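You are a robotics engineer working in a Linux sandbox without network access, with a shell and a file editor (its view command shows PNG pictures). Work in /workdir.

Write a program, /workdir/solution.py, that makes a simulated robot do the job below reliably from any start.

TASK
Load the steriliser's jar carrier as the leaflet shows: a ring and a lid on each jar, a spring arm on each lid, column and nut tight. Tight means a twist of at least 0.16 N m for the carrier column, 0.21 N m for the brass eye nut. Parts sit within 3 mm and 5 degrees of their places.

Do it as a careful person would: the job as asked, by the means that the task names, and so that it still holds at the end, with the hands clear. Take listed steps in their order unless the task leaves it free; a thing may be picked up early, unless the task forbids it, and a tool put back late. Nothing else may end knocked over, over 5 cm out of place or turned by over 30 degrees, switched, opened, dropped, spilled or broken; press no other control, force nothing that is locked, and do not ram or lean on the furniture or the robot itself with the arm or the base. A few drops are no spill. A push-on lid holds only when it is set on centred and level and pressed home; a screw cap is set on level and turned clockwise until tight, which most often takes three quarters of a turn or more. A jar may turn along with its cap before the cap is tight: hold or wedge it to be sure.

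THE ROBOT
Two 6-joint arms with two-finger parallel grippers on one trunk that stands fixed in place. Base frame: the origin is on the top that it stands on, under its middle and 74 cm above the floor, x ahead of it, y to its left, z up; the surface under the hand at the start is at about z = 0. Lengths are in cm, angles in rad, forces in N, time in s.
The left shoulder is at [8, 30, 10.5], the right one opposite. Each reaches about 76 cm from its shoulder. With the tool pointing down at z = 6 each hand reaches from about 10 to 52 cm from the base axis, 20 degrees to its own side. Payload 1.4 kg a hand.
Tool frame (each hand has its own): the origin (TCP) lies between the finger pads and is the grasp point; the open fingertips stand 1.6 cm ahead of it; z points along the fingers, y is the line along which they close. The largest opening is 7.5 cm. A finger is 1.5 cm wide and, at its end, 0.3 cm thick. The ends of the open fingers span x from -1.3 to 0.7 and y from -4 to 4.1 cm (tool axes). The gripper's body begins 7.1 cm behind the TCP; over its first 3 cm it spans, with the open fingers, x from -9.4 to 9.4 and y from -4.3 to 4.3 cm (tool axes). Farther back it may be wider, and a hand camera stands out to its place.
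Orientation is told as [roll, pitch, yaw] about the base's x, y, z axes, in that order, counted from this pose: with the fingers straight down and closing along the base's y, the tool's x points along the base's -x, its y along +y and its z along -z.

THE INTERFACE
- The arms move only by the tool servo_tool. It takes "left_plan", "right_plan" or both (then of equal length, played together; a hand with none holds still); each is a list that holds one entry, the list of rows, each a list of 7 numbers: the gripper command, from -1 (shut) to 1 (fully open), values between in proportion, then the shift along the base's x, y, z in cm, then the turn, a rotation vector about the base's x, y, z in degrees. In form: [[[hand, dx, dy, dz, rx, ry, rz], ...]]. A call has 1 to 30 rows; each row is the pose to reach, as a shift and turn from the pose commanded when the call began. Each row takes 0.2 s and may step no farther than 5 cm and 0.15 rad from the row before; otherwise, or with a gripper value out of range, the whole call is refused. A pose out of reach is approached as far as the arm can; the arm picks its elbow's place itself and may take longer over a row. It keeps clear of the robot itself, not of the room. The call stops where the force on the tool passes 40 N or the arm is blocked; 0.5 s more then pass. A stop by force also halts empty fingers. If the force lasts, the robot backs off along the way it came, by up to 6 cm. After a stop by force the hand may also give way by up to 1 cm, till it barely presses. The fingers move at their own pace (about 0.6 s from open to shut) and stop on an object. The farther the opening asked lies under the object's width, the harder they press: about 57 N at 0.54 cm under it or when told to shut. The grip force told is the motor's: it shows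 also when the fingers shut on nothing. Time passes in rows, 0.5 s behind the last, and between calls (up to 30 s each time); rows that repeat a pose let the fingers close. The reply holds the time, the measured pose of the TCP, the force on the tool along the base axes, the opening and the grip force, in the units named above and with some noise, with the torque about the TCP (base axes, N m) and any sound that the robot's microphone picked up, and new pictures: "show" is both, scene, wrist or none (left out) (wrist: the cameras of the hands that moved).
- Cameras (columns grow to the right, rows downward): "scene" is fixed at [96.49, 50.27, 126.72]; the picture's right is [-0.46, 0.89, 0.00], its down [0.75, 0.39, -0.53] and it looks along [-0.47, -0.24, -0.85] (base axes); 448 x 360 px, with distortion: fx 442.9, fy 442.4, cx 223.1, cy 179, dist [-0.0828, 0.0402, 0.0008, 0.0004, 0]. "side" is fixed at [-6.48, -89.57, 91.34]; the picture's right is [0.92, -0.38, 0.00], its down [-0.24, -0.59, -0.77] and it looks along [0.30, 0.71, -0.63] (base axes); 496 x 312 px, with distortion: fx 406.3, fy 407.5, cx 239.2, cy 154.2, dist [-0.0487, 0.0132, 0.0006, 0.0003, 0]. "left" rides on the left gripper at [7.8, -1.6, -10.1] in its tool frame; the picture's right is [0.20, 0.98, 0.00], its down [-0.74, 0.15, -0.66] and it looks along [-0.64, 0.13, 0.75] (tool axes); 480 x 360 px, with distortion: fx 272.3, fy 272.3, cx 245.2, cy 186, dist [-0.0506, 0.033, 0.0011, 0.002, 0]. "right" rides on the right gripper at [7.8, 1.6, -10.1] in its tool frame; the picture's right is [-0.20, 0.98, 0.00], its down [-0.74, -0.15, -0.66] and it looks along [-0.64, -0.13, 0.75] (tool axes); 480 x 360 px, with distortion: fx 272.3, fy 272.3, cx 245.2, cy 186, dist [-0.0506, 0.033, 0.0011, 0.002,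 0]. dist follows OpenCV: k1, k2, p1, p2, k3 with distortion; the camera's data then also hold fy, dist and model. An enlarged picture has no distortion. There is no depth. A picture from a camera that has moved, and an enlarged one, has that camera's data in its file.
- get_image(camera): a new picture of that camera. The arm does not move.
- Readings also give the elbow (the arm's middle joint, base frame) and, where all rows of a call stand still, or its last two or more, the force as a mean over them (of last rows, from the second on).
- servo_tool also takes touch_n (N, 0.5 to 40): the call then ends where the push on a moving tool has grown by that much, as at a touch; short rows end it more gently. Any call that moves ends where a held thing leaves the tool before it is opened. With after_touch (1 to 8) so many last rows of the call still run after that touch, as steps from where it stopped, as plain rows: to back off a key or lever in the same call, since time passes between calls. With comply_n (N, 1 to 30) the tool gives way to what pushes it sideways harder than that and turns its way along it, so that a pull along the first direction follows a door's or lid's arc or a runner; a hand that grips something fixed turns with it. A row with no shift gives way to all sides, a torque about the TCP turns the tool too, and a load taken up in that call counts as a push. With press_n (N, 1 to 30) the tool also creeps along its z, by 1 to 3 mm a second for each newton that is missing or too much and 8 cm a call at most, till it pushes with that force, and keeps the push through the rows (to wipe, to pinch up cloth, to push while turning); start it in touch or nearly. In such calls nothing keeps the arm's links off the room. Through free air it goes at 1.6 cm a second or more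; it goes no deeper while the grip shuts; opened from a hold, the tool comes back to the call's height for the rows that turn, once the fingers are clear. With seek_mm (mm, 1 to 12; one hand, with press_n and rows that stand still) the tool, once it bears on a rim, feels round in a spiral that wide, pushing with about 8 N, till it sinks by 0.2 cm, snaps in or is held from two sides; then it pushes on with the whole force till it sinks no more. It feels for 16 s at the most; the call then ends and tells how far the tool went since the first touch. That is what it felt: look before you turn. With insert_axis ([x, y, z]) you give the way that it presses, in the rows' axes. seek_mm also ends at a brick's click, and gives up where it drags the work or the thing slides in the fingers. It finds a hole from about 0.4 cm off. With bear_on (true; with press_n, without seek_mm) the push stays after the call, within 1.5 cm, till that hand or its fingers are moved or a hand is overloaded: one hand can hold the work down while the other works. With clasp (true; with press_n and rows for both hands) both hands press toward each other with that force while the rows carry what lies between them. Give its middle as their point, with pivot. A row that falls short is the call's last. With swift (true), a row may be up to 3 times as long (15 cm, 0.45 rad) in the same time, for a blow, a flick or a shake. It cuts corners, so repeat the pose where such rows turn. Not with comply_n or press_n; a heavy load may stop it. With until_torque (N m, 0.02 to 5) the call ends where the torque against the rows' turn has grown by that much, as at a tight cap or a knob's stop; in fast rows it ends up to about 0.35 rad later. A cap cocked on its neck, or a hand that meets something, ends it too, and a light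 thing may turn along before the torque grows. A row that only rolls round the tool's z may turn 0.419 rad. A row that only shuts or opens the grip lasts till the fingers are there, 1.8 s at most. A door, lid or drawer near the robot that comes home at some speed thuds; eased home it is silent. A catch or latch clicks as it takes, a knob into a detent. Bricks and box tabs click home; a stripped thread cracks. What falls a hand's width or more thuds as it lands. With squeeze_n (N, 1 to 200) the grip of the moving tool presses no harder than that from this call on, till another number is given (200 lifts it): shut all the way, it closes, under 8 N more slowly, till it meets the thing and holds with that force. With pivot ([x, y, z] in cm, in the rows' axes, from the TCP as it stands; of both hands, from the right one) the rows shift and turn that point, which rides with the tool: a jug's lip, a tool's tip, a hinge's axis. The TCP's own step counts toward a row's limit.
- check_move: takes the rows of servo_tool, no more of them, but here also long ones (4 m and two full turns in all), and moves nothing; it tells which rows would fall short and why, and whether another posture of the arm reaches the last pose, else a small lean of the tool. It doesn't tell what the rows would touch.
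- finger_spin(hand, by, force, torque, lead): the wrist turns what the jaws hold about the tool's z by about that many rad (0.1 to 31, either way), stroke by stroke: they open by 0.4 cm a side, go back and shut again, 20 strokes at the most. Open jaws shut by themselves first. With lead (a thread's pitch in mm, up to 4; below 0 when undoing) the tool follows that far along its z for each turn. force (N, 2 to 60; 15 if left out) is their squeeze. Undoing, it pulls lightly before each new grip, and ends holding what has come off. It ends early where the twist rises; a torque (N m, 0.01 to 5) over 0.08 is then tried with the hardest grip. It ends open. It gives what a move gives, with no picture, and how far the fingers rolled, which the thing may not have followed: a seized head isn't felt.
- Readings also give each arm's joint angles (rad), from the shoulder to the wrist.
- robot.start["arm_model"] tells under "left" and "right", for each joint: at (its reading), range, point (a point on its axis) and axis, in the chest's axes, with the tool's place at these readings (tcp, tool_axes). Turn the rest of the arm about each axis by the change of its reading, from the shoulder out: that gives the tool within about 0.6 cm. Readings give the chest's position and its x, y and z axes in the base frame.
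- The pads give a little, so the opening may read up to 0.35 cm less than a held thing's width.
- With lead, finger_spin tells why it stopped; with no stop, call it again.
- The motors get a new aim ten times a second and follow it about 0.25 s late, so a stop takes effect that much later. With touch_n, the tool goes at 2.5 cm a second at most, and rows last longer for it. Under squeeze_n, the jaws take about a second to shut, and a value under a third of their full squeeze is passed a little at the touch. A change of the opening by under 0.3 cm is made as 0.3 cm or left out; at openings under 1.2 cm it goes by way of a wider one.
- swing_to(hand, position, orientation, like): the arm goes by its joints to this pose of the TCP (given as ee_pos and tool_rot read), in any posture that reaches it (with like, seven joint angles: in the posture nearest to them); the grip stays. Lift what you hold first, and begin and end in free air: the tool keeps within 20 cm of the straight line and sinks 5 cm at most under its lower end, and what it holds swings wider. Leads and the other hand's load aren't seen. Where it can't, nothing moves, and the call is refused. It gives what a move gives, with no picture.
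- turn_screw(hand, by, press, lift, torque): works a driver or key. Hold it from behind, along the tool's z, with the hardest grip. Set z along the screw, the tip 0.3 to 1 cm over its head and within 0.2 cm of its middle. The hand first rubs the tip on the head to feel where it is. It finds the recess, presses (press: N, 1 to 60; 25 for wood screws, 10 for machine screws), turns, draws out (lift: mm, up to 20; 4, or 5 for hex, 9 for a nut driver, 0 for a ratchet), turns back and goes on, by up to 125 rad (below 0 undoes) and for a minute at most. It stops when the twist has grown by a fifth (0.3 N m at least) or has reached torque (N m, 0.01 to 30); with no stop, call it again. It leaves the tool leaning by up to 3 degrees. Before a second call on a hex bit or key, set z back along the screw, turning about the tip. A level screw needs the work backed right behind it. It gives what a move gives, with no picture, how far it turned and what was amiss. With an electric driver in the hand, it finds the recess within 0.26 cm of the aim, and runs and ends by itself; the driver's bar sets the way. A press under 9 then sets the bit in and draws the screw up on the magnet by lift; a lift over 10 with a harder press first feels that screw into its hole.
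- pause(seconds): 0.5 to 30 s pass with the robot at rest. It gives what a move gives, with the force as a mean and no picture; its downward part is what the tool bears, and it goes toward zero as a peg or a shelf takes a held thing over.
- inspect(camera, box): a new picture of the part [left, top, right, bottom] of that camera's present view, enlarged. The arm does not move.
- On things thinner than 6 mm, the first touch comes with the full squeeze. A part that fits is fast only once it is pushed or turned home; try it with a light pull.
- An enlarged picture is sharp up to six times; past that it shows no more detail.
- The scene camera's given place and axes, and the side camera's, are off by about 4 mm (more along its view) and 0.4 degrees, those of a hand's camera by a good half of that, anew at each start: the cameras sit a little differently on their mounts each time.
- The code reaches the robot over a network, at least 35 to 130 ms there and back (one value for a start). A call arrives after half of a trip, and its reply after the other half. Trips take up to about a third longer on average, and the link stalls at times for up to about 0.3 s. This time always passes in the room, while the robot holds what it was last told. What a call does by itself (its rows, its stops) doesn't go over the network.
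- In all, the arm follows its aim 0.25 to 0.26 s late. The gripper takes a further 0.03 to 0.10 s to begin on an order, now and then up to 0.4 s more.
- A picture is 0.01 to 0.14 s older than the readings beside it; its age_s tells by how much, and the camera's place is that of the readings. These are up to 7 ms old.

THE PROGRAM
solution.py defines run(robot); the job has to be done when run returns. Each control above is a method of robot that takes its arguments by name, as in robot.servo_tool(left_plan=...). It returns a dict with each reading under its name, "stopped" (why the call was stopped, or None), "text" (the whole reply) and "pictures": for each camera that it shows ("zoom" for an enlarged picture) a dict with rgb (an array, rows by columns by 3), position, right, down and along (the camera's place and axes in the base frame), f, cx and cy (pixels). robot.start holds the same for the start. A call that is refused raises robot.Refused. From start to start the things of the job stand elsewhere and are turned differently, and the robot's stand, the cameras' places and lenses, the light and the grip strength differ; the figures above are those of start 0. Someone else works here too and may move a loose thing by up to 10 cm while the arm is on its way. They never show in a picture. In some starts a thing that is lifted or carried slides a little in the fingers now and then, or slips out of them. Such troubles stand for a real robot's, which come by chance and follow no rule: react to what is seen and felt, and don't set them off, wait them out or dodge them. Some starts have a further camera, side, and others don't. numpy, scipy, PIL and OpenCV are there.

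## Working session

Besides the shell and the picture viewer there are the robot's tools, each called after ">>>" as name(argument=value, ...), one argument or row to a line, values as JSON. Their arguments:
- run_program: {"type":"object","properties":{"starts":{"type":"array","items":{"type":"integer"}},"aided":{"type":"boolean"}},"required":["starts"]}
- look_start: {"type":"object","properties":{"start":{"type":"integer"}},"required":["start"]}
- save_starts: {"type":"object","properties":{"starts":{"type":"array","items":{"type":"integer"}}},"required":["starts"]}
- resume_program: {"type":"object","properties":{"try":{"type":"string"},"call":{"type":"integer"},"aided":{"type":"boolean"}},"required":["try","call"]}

Start 0 reads:
clock: 0.0
left_ee_pos: [39.96, 29.26, 11.58]
left_tool_rot: [-0.016, -0.003, 0.005]
left_wrist_force: [-0.3, 1.1, -0.1]
left_ft_torque: [0.0, 0.0, -0.02]
left_width: 7.49
left_finger_force: 0.0
left_joint angles: [0.012, 0.433, 0.0, 1.332, 1.374, 1.555, 0.017]
left_elbow: [19.11, 29.8, 34.51]
right_ee_pos: [40.08, -29.34, 12.22]
right_tool_rot: [0.017, 0.002, 0.021]
right_wrist_force: [0.3, 1.0, 0.2]
right_ft_torque: [-0.01, -0.04, 0.0]
right_width: 7.49
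right_finger_force: 0.1
right_joint angles: [0.012, 0.447, 0.0, 1.288, 1.41, 1.553, -0.009]
right_elbow: [19.4, -29.82, 34.29]
chest position: [-0.01, 0.01, 10.5]
chest axes: [[1.0, 0.0, 0.0], [0.0, 1.0, 0.0], [0.0, 0.0, 1.0]]
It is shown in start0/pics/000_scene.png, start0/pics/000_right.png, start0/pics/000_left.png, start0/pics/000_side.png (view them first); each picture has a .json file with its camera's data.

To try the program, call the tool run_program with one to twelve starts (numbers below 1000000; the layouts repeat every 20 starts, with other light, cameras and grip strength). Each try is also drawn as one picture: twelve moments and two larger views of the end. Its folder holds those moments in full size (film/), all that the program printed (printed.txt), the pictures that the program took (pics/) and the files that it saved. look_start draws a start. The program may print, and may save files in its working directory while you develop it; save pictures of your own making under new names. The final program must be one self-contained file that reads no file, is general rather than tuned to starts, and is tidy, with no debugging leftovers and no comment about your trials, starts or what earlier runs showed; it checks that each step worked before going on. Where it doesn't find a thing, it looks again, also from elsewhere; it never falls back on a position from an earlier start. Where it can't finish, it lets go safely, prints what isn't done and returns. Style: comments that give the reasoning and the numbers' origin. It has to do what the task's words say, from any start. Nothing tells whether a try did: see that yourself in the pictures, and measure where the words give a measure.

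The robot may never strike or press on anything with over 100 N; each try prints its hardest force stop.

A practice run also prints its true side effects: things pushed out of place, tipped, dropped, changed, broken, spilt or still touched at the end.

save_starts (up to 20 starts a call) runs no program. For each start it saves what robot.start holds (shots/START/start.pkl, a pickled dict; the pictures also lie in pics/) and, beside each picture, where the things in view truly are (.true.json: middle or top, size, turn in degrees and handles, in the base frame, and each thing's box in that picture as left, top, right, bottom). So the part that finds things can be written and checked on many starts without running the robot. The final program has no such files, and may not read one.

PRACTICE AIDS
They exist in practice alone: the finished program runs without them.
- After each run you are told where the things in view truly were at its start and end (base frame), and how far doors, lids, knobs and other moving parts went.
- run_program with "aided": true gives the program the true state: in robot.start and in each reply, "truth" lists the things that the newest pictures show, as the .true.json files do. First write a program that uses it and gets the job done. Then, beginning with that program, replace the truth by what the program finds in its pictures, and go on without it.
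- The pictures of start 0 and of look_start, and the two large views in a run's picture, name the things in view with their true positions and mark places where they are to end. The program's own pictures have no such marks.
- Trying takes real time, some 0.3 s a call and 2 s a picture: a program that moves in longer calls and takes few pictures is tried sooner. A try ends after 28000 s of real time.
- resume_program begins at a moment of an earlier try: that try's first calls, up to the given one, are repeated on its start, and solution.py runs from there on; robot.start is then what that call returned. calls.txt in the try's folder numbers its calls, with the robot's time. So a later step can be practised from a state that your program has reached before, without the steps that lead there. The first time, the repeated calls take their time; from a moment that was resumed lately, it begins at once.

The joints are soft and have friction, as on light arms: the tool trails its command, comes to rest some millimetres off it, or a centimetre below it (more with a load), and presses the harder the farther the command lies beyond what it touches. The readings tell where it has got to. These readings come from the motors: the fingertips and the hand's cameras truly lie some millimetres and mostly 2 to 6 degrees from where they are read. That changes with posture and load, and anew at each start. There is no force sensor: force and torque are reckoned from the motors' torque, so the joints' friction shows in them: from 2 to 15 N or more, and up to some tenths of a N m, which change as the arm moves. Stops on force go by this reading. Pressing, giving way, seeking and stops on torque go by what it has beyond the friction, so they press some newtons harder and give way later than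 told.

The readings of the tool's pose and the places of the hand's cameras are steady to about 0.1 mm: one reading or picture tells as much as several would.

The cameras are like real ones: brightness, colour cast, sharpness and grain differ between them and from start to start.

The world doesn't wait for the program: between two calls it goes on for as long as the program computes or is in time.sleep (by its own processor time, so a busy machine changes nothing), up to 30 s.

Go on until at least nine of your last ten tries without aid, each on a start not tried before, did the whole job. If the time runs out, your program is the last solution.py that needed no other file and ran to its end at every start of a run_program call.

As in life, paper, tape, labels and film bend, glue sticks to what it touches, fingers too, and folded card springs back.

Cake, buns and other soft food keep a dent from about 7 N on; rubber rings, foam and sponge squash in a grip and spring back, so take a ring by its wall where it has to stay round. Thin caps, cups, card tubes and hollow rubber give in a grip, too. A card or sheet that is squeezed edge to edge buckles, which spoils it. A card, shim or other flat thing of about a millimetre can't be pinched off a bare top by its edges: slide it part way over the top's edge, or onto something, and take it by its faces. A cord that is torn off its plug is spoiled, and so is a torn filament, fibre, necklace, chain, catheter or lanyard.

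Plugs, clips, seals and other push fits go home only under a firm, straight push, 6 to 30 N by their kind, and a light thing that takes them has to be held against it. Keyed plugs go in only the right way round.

```bash
cd /workdir; ls -laR . | head -60; for f in start0/pics/*.json; do echo $f; cat $f; echo; done; nproc; free -g; python3 -V; pip list 2>/dev/null
```

```text
.:
total 16
drwxr-xr-x  4 agent agent 4096 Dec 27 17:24 .
drwxr-xr-x 22 root  root  4096 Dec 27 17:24 ..
drwxr-xr-x  2 agent agent 4096 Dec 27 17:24 pics
drwxr-xr-x  3 agent agent 4096 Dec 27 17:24 start0

./pics:
total 8
drwxr-xr-x 2 agent agent 4096 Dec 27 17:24 .
drwxr-xr-x 4 agent agent 4096 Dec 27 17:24 ..

./start0:
total 12
drwxr-xr-x 3 agent agent 4096 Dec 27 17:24 .
drwxr-xr-x 4 agent agent 4096 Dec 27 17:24 ..
drwxr-xr-x 2 agent agent 4096 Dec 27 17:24 pics

./start0/pics:
total 1048
drwxr-xr-x 2 agent agent   4096 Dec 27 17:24 .
drwxr-xr-x 3 agent agent   4096 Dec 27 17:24 ..
-rw-r--r-- 1 agent agent    271 Jan  1  1970 000_left.json
-rw-r--r-- 1 agent agent 214724 Jan  1  1970 000_left.png
-rw-r--r-- 1 agent agent    272 Jan  1  1970 000_right.json
-rw-r--r-- 1 agent agent 240510 Jan  1  1970 000_right.png
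-rw-r--r-- 1 agent agent    273 Jan  1  1970 000_scene.json
-rw-r--r-- 1 agent agent 293591 Jan  1  1970 000_scene.png
-rw-r--r-- 1 agent agent    273 Jan  1  1970 000_side.json
-rw-r--r-- 1 agent agent 293890 Jan  1  1970 000_side.png
start0/pics/000_left.json
{"position": [32.16, 27.72, 21.65], "right": [-0.2076, 0.978, -0.0184], "down": [0.7359, 0.1684, 0.6559], "along": [0.6445, 0.1226, -0.7546], "f": 272.3, "cx": 245.2, "cy": 186.0, "fy": 272.3, "dist": [-0.0506, 0.033, 0.0011, 0.002, 0], "model": "radial", "age_s": 0.018}
start0/pics/000_right.json
{"position": [32.22, -28.13, 22.31], "right": [0.1825, 0.9831, 0.0144], "down": [0.7436, -0.1477, 0.6521], "along": [0.6432, -0.1082, -0.758], "f": 272.3, "cx": 245.2, "cy": 186.0, "fy": 272.3, "dist": [-0.0506, 0.033, 0.0011, 0.002, 0], "model": "radial", "age_s": 0.029}
start0/pics/000_scene.json
{"position": [96.49, 50.27, 126.72], "right": [-0.4629, 0.8864, 0.0], "down": [0.7521, 0.3928, -0.5292], "along": [-0.4691, -0.245, -0.8485], "f": 442.9, "cx": 223.1, "cy": 179.0, "fy": 442.4, "dist": [-0.0828, 0.0402, 0.0008, 0.0004, 0], "model": "radial", "age_s": 0.044}
start0/pics/000_side.json
{"position": [-6.48, -89.57, 91.34], "right": [0.924, -0.3824, 0.0], "down": [-0.2428, -0.5867, -0.7726], "along": [0.2954, 0.7138, -0.6349], "f": 406.3, "cx": 239.2, "cy": 154.2, "fy": 407.5, "dist": [-0.0487, 0.0132, 0.0006, 0.0003, 0], "model": "radial", "age_s": 0.033}
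2
               total        used        free      shared  buff/cache   available
Mem:               3           0           3           0           0           3
Swap:              0           0           0
Python 3.13.15
```

View /workdir/start0/pics/000_scene.png

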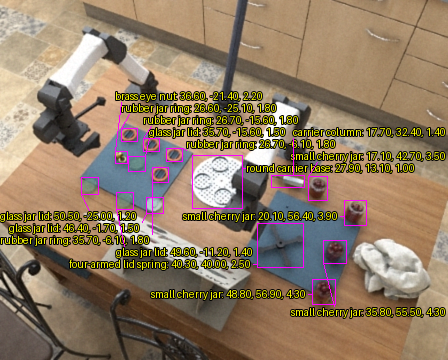

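View /workdir/start0/pics/000_right.png

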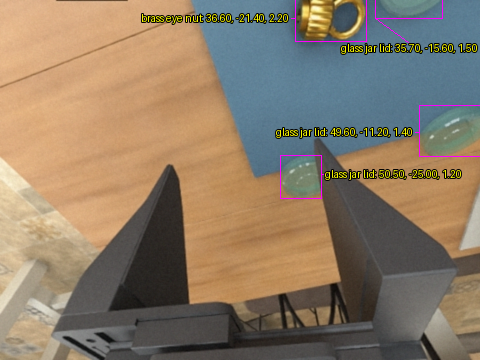

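View /workdir/start0/pics/000_left.png

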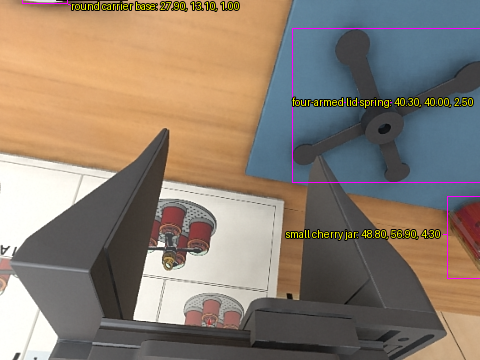

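View /workdir/start0/pics/000_side.png

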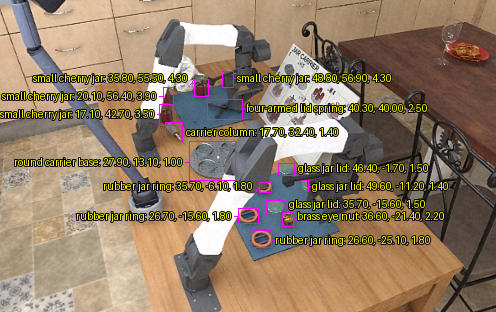

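>>> save_starts(
  starts=[0,1,2,3,4,5,6,7,8,9,10,11,12,13,14,15,16,17,18,19],
)

```text
shots/0: start.pkl, pics/000_scene.true.json, pics/000_right.true.json, pics/000_left.true.json, pics/000_side.true.json
shots/1: start.pkl, pics/000_scene.true.json, pics/000_right.true.json, pics/000_left.true.json, pics/000_side.true.json
shots/2: start.pkl, pics/000_scene.true.json, pics/000_right.true.json, pics/000_left.true.json, pics/000_side.true.json
shots/3: start.pkl, pics/000_scene.true.json, pics/000_right.true.json, pics/000_left.true.json, pics/000_side.true.json
shots/4: start.pkl, pics/000_scene.true.json, pics/000_right.true.json, pics/000_left.true.json, pics/000_side.true.json
shots/5: start.pkl, pics/000_scene.true.json, pics/000_right.true.json, pics/000_left.true.json, pics/000_side.true.json
shots/6: start.pkl, pics/000_scene.true.json, pics/000_right.true.json, pics/000_left.true.json, pics/000_side.true.json
shots/7: start.pkl, pics/000_scene.true.json, pics/000_right.true.json, pics/000_left.true.json, pics/000_side.true.json
shots/8: start.pkl, pics/000_scene.true.json, pics/000_right.true.json, pics/000_left.true.json, pics/000_side.true.json
shots/9: start.pkl, pics/000_scene.true.json, pics/000_right.true.json, pics/000_left.true.json, pics/000_side.true.json
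shots/10: start.pkl, pics/000_scene.true.json, pics/000_right.true.json, pics/000_left.true.json, pics/000_side.true.json
shots/11: start.pkl, pics/000_scene.true.json, pics/000_right.true.json, pics/000_left.true.json, pics/000_side.true.json
shots/12: start.pkl, pics/000_scene.true.json, pics/000_right.true.json, pics/000_left.true.json, pics/000_side.true.json
shots/13: start.pkl, pics/000_scene.true.json, pics/000_right.true.json, pics/000_left.true.json, pics/000_side.true.json
shots/14: start.pkl, pics/000_scene.true.json, pics/000_right.true.json, pics/000_left.true.json, pics/000_side.true.json
shots/15: start.pkl, pics/000_scene.true.json, pics/000_right.true.json, pics/000_left.true.json, pics/000_side.true.json
shots/16: start.pkl, pics/000_scene.true.json, pics/000_right.true.json, pics/000_left.true.json, pics/000_side.true.json
shots/17: start.pkl, pics/000_scene.true.json, pics/000_right.true.json, pics/000_left.true.json, pics/000_side.true.json
shots/18: start.pkl, pics/000_scene.true.json, pics/000_right.true.json, pics/000_left.true.json, pics/000_side.true.json
shots/19: start.pkl, pics/000_scene.true.json, pics/000_right.true.json, pics/000_left.true.json, pics/000_side.true.json
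```

```bash
cd /workdir; ls; ls shots | head -30; ls -R shots/0; python3 -c "
import numpy, scipy, PIL, cv2
print(numpy.__version__, scipy.__version__, PIL.__version__, cv2.__version__)"; python3 -m pip list 2>/dev/null; which gcc g++ cc; python3 -c "import matplotlib; print(matplotlib.__version__)"; python3 -c "import torch"; python3 -c "import sklearn"
```

```text
pics
shots
start0
0
1
10
11
12
13
14
15
16
17
18
19
2
3
4
5
6
7
8
9
shots/0:
pics
start.pkl

shots/0/pics:
000_left.json
000_left.png
000_left.true.json
000_right.json
000_right.png
000_right.true.json
000_scene.json
000_scene.png
000_scene.true.json
000_side.json
000_side.png
000_side.true.json
2.3.5 1.16.1 12.3.0 4.12.0which: no gcc in (/usr/local/sbin:/usr/local/bin:/usr/sbin:/usr/bin:/sbin:/bin)
which: no g++ in (/usr/local/sbin:/usr/local/bin:/usr/sbin:/usr/bin:/sbin:/bin)
which: no cc in (/usr/local/sbin:/usr/local/bin:/usr/sbin:/usr/bin:/sbin:/bin)
Traceback (most recent call last):
  File "<string>", line 1, in <module>
    import matplotlib; print(matplotlib.__version__)
    ^^^^^^^^^^^^^^^^^
ModuleNotFoundError: No module named 'matplotlib'
Traceback (most recent call last):
  File "<string>", line 1, in <module>
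    import torch
ModuleNotFoundError: No module named 'torch'
Traceback (most recent call last):
  File "<string>", line 1, in <module>
    import sklearn
ModuleNotFoundError: No module named 'sklearn'
```

```bash
cd /workdir; cat shots/0/pics/000_scene.true.json; echo; python3 -c "
import pickle
s=pickle.load(open('shots/0/start.pkl','rb'))
for k,v in s.items():
    if k=='pictures':
        for c,p in v.items(): print(c,{a:(b.shape if hasattr(b,'shape') and b.ndim>1 else b) for a,b in p.items()})
    else: print(k,':',v)
"; for i in $(seq 0 19); do echo $i $(ls shots/$i/pics/*.png); done
```

```text
{"time_s": 0.0, "things": [{"name": "round carrier base", "centre": [27.9, 13.1, 1.0], "size": [20.0, 20.0, 2.0], "yaw": 77.0, "tilt": 0, "foot_top_z": [0.0, 2.0], "box": [192, 155, 242, 208]}, {"name": "small cherry jar", "centre": [20.1, 56.4, 3.9], "size": [5.4, 5.4, 7.0], "yaw": -41.0, "tilt": 11, "foot_top_z": [-0.2, 8.1], "box": [344, 200, 366, 225]}, {"name": "rubber jar ring", "centre": [26.7, -6.1, 1.8], "size": [5.6, 5.6, 0.3], "yaw": -90.0, "tilt": 0, "foot_top_z": [1.6, 1.9], "box": [166, 148, 182, 161]}, {"name": "glass jar lid", "centre": [35.7, -15.6, 1.5], "size": [5.4, 5.4, 1.3], "yaw": -90.0, "tilt": 0, "foot_top_z": [0.8, 2.1], "box": [128, 156, 145, 171]}, {"name": "small cherry jar", "centre": [17.1, 42.7, 3.5], "size": [5.4, 5.4, 7.0], "yaw": 117.0, "tilt": 0, "foot_top_z": [0.0, 7.0], "box": [308, 176, 327, 200]}, {"name": "rubber jar ring", "centre": [26.7, -15.6, 1.8], "size": [5.6, 5.6, 0.3], "yaw": -90.0, "tilt": 0, "foot_top_z": [1.6, 1.9], "box": [143, 138, 159, 151]}, {"name": "glass jar lid", "centre": [50.5, -25.0, 1.2], "size": [5.4, 5.4, 1.3], "yaw": -89.0, "tilt": 12, "foot_top_z": [0.0, 2.4], "box": [81, 177, 98, 194]}, {"name": "small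 cherry jar", "centre": [35.8, 55.5, 4.3], "size": [5.4, 5.4, 7.0], "yaw": -90.0, "tilt": 0, "foot_top_z": [0.8, 7.8], "box": [323, 240, 346, 263]}, {"name": "rubber jar ring", "centre": [26.6, -25.1, 1.8], "size": [5.6, 5.6, 0.3], "yaw": -90.0, "tilt": 0, "foot_top_z": [1.6, 1.9], "box": [121, 128, 137, 141]}, {"name": "glass jar lid", "centre": [46.4, -1.7, 1.5], "size": [5.4, 5.4, 1.3], "yaw": 88.0, "tilt": 0, "foot_top_z": [0.8, 2.1], "box": [146, 197, 163, 213]}, {"name": "small cherry jar", "centre": [48.8, 56.9, 4.3], "size": [5.4, 5.4, 7.0], "yaw": -153.0, "tilt": 0, "foot_top_z": [0.8, 7.8], "box": [312, 279, 335, 304]}, {"name": "rubber jar ring", "centre": [35.7, -6.1, 1.8], "size": [5.6, 5.6, 0.3], "yaw": -90.0, "tilt": 0, "foot_top_z": [1.6, 1.9], "box": [152, 167, 168, 182]}, {"name": "glass jar lid", "centre": [49.6, -11.2, 1.4], "size": [5.4, 5.4, 1.3], "yaw": -107.0, "tilt": 16, "foot_top_z": [-0.2, 2.9], "box": [116, 192, 133, 209]}, {"name": "four-armed lid spring", "centre": [40.3, 40.0, 2.5], "size": [14.9, 14.9, 1.4], "yaw": -45.0, "tilt": 0, "foot_top_z": [1.8, 3.2], "box": [257, 223, 303, 267]}, {"name": "carrier column", "centre": [17.7, 32.4, 1.4], "size": [2.9, 2.9, 10.6], "yaw": 100.0, "tilt": 90, "foot_top_z": [0.0, 2.9], "box": [271, 175, 304, 187]}, {"name": "brass eye nut", "centre": [36.6, -21.4, 2.2], "size": [2.9, 2.8, 4.4], "yaw": 161.0, "tilt": 90, "foot_top_z": [0.8, 3.6], "box": [115, 151, 127, 163]}]}
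stopped : None
text : clock: 0.0
left_ee_pos: [39.96, 29.26, 11.58]
left_tool_rot: [-0.016, -0.003, 0.005]
left_wrist_force: [-0.3, 1.1, -0.1]
left_ft_torque: [0.0, 0.0, -0.02]
left_width: 7.49
left_finger_force: 0.0
left_joint angles: [0.012, 0.433, 0.0, 1.332, 1.374, 1.555, 0.017]
left_elbow: [19.11, 29.8, 34.51]
right_ee_pos: [40.08, -29.34, 12.22]
right_tool_rot: [0.017, 0.002, 0.021]
right_wrist_force: [0.3, 1.0, 0.2]
right_ft_torque: [-0.01, -0.04, 0.0]
right_width: 7.49
right_finger_force: 0.1
right_joint angles: [0.012, 0.447, 0.0, 1.288, 1.41, 1.553, -0.009]
right_elbow: [19.4, -29.82, 34.29]
chest position: [-0.01, 0.01, 10.5]
chest axes: [[1.0, 0.0, 0.0], [0.0, 1.0, 0.0], [0.0, 0.0, 1.0]]
clock : 0.0
left_ee_pos : [39.96, 29.26, 11.58]
left_tool_rot : [-0.016, -0.003, 0.005]
left_wrist_force : [-0.3, 1.1, -0.1]
left_ft_torque : [0.0, 0.0, -0.02]
left_width : 7.49
left_finger_force : 0.0
left_joint angles : [0.012, 0.433, 0.0, 1.332, 1.374, 1.555, 0.017]
left_elbow : [19.11, 29.8, 34.51]
right_ee_pos : [40.08, -29.34, 12.22]
right_tool_rot : [0.017, 0.002, 0.021]
right_wrist_force : [0.3, 1.0, 0.2]
right_ft_torque : [-0.01, -0.04, 0.0]
right_width : 7.49
right_finger_force : 0.1
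right_joint angles : [0.012, 0.447, 0.0, 1.288, 1.41, 1.553, -0.009]
right_elbow : [19.4, -29.82, 34.29]
chest position : [-0.01, 0.01, 10.5]
chest axes : [[1.0, 0.0, 0.0], [0.0, 1.0, 0.0], [0.0, 0.0, 1.0]]
scene {'position': array([ 96.49,  50.27, 126.72]), 'right': array([-0.4629,  0.8864,  0.    ]), 'down': array([ 0.7521,  0.3928, -0.5292]), 'along': array([-0.4691, -0.245 , -0.8485]), 'f': 442.9, 'cx': 223.1, 'cy': 179.0, 'fy': 442.4, 'dist': array([-0.0828,  0.0402,  0.0008,  0.0004,  0.    ]), 'model': 'radial', 'age_s': 0.044, 'rgb': (360, 448, 3)}
right {'position': array([ 32.22, -28.13,  22.31]), 'right': array([0.1825, 0.9831, 0.0144]), 'down': array([ 0.7436, -0.1477,  0.6521]), 'along': array([ 0.6432, -0.1082, -0.758 ]), 'f': 272.3, 'cx': 245.2, 'cy': 186.0, 'fy': 272.3, 'dist': array([-0.0506,  0.033 ,  0.0011,  0.002 ,  0.    ]), 'model': 'radial', 'age_s': 0.029, 'rgb': (360, 480, 3)}
left {'position': array([32.16, 27.72, 21.65]), 'right': array([-0.2076,  0.978 , -0.0184]), 'down': array([0.7359, 0.1684, 0.6559]), 'along': array([ 0.6445,  0.1226, -0.7546]), 'f': 272.3, 'cx': 245.2, 'cy': 186.0, 'fy': 272.3, 'dist': array([-0.0506,  0.033 ,  0.0011,  0.002 ,  0.    ]), 'model': 'radial', 'age_s': 0.018, 'rgb': (360, 480, 3)}
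side {'position': array([ -6.48, -89.57,  91.34]), 'right': array([ 0.924 , -0.3824,  0.    ]), 'down': array([-0.2428, -0.5867, -0.7726]), 'along': array([ 0.2954,  0.7138, -0.6349]), 'f': 406.3, 'cx': 239.2, 'cy': 154.2, 'fy': 407.5, 'dist': array([-0.0487,  0.0132,  0.0006,  0.0003,  0.    ]), 'model': 'radial', 'age_s': 0.033, 'rgb': (312, 496, 3)}
arm_model : {'left': {'at': [0.01169, 0.43371, 0.0, 1.33116, 1.37357, 1.55456, 0.01676], 'range': [[-2.58309, 3.01942], [-1.53589, 2.05949], [0.0, 0.0], [0.03491, 3.05433], [-1.53589, 1.53589], [0.03491, 3.10669], [-2.05949, 2.05949]], 'point': [[6.0, 30.0, -4.09], [8.0, 29.97, 0.0], [8.0, 29.97, 0.0], [19.09, 29.84, 23.96], [44.29, 29.55, 25.12], [48.26, 29.51, 17.74], [44.32, 29.49, 14.19]], 'axis': [[0.0, 0.0, -1.0], [0.0117, 0.9999, 0.0], [0.0, 0.0, 0.0], [0.0117, 0.9999, 0.0], [0.0117, 0.9999, 0.0], [0.9999, -0.0117, 0.0032], [-0.003, 0.0163, 0.9999]], 'slides': [False, False, False, False, False, False, False], 'tcp': [39.96, 29.26, 1.08], 'tool_axes': [[-1.0, -0.005, -0.0029], [-0.005, 0.9999, -0.0164], [0.003, -0.0163, -0.9999]]}, 'right': {'at': [0.01187, 0.44628, 0.0, 1.2884, 1.40988, 1.55299, -0.00925], 'range': [[-2.58309, 3.01942], [-1.53589, 2.05949], [0.0, 0.0], [0.03491, 3.05433], [-1.53589, 1.53589], [0.03491, 3.10669], [-2.05949, 2.05949]], 'point': [[6.0, -30.0, -4.09], [8.0, -29.97, 0.0], [8.0, -29.97, 0.0], [19.39, -29.84, 23.82], [44.54, -29.54, 25.74], [48.47, -29.5, 18.33], [44.51, -29.48, 14.82]], 'axis': [[0.0, 0.0, 1.0], [-0.0118, 0.9999, 0.0], [0.0, 0.0, 0.0], [-0.0118, 0.9999, 0.0], [-0.0118, 0.9999, 0.0], [-0.9999, -0.0118, 0.0027], [-0.003, 0.0178, -0.9998]], 'slides': [False, False, False, False, False, False, False], 'tcp': [40.07, -29.34, 1.73], 'tool_axes': [[-0.9998, -0.0211, 0.0026], [-0.021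, 0.9996, 0.0178], [-0.003, 0.0178, -0.9998]]}}
0 shots/0/pics/000_left.png shots/0/pics/000_right.png shots/0/pics/000_scene.png shots/0/pics/000_side.png
1 shots/1/pics/000_left.png shots/1/pics/000_right.png shots/1/pics/000_scene.png shots/1/pics/000_side.png
2 shots/2/pics/000_left.png shots/2/pics/000_right.png shots/2/pics/000_scene.png shots/2/pics/000_side.png
3 shots/3/pics/000_left.png shots/3/pics/000_right.png shots/3/pics/000_scene.png shots/3/pics/000_side.png
4 shots/4/pics/000_left.png shots/4/pics/000_right.png shots/4/pics/000_scene.png shots/4/pics/000_side.png
5 shots/5/pics/000_left.png shots/5/pics/000_right.png shots/5/pics/000_scene.png shots/5/pics/000_side.png
6 shots/6/pics/000_left.png shots/6/pics/000_right.png shots/6/pics/000_scene.png shots/6/pics/000_side.png
7 shots/7/pics/000_left.png shots/7/pics/000_right.png shots/7/pics/000_scene.png shots/7/pics/000_side.png
8 shots/8/pics/000_left.png shots/8/pics/000_right.png shots/8/pics/000_scene.png shots/8/pics/000_side.png
9 shots/9/pics/000_left.png shots/9/pics/000_right.png shots/9/pics/000_scene.png shots/9/pics/000_side.png
10 shots/10/pics/000_left.png shots/10/pics/000_right.png shots/10/pics/000_scene.png shots/10/pics/000_side.png
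11 shots/11/pics/000_left.png shots/11/pics/000_right.png shots/11/pics/000_scene.png shots/11/pics/000_side.png
12 shots/12/pics/000_left.png shots/12/pics/000_right.png shots/12/pics/000_scene.png shots/12/pics/000_side.png
13 shots/13/pics/000_left.png shots/13/pics/000_right.png shots/13/pics/000_scene.png shots/13/pics/000_side.png
14 shots/14/pics/000_left.png shots/14/pics/000_right.png shots/14/pics/000_scene.png shots/14/pics/000_side.png
15 shots/15/pics/000_left.png shots/15/pics/000_right.png shots/15/pics/000_scene.png shots/15/pics/000_side.png
16 shots/16/pics/000_left.png shots/16/pics/000_right.png shots/16/pics/000_scene.png shots/16/pics/000_side.png
17 shots/17/pics/000_left.png shots/17/pics/000_right.png shots/17/pics/000_scene.png shots/17/pics/000_side.png
18 shots/18/pics/000_left.png shots/18/pics/000_right.png shots/18/pics/000_scene.png shots/18/pics/000_side.png
19 shots/19/pics/000_left.png shots/19/pics/000_right.png shots/19/pics/000_scene.png shots/19/pics/000_side.png
```

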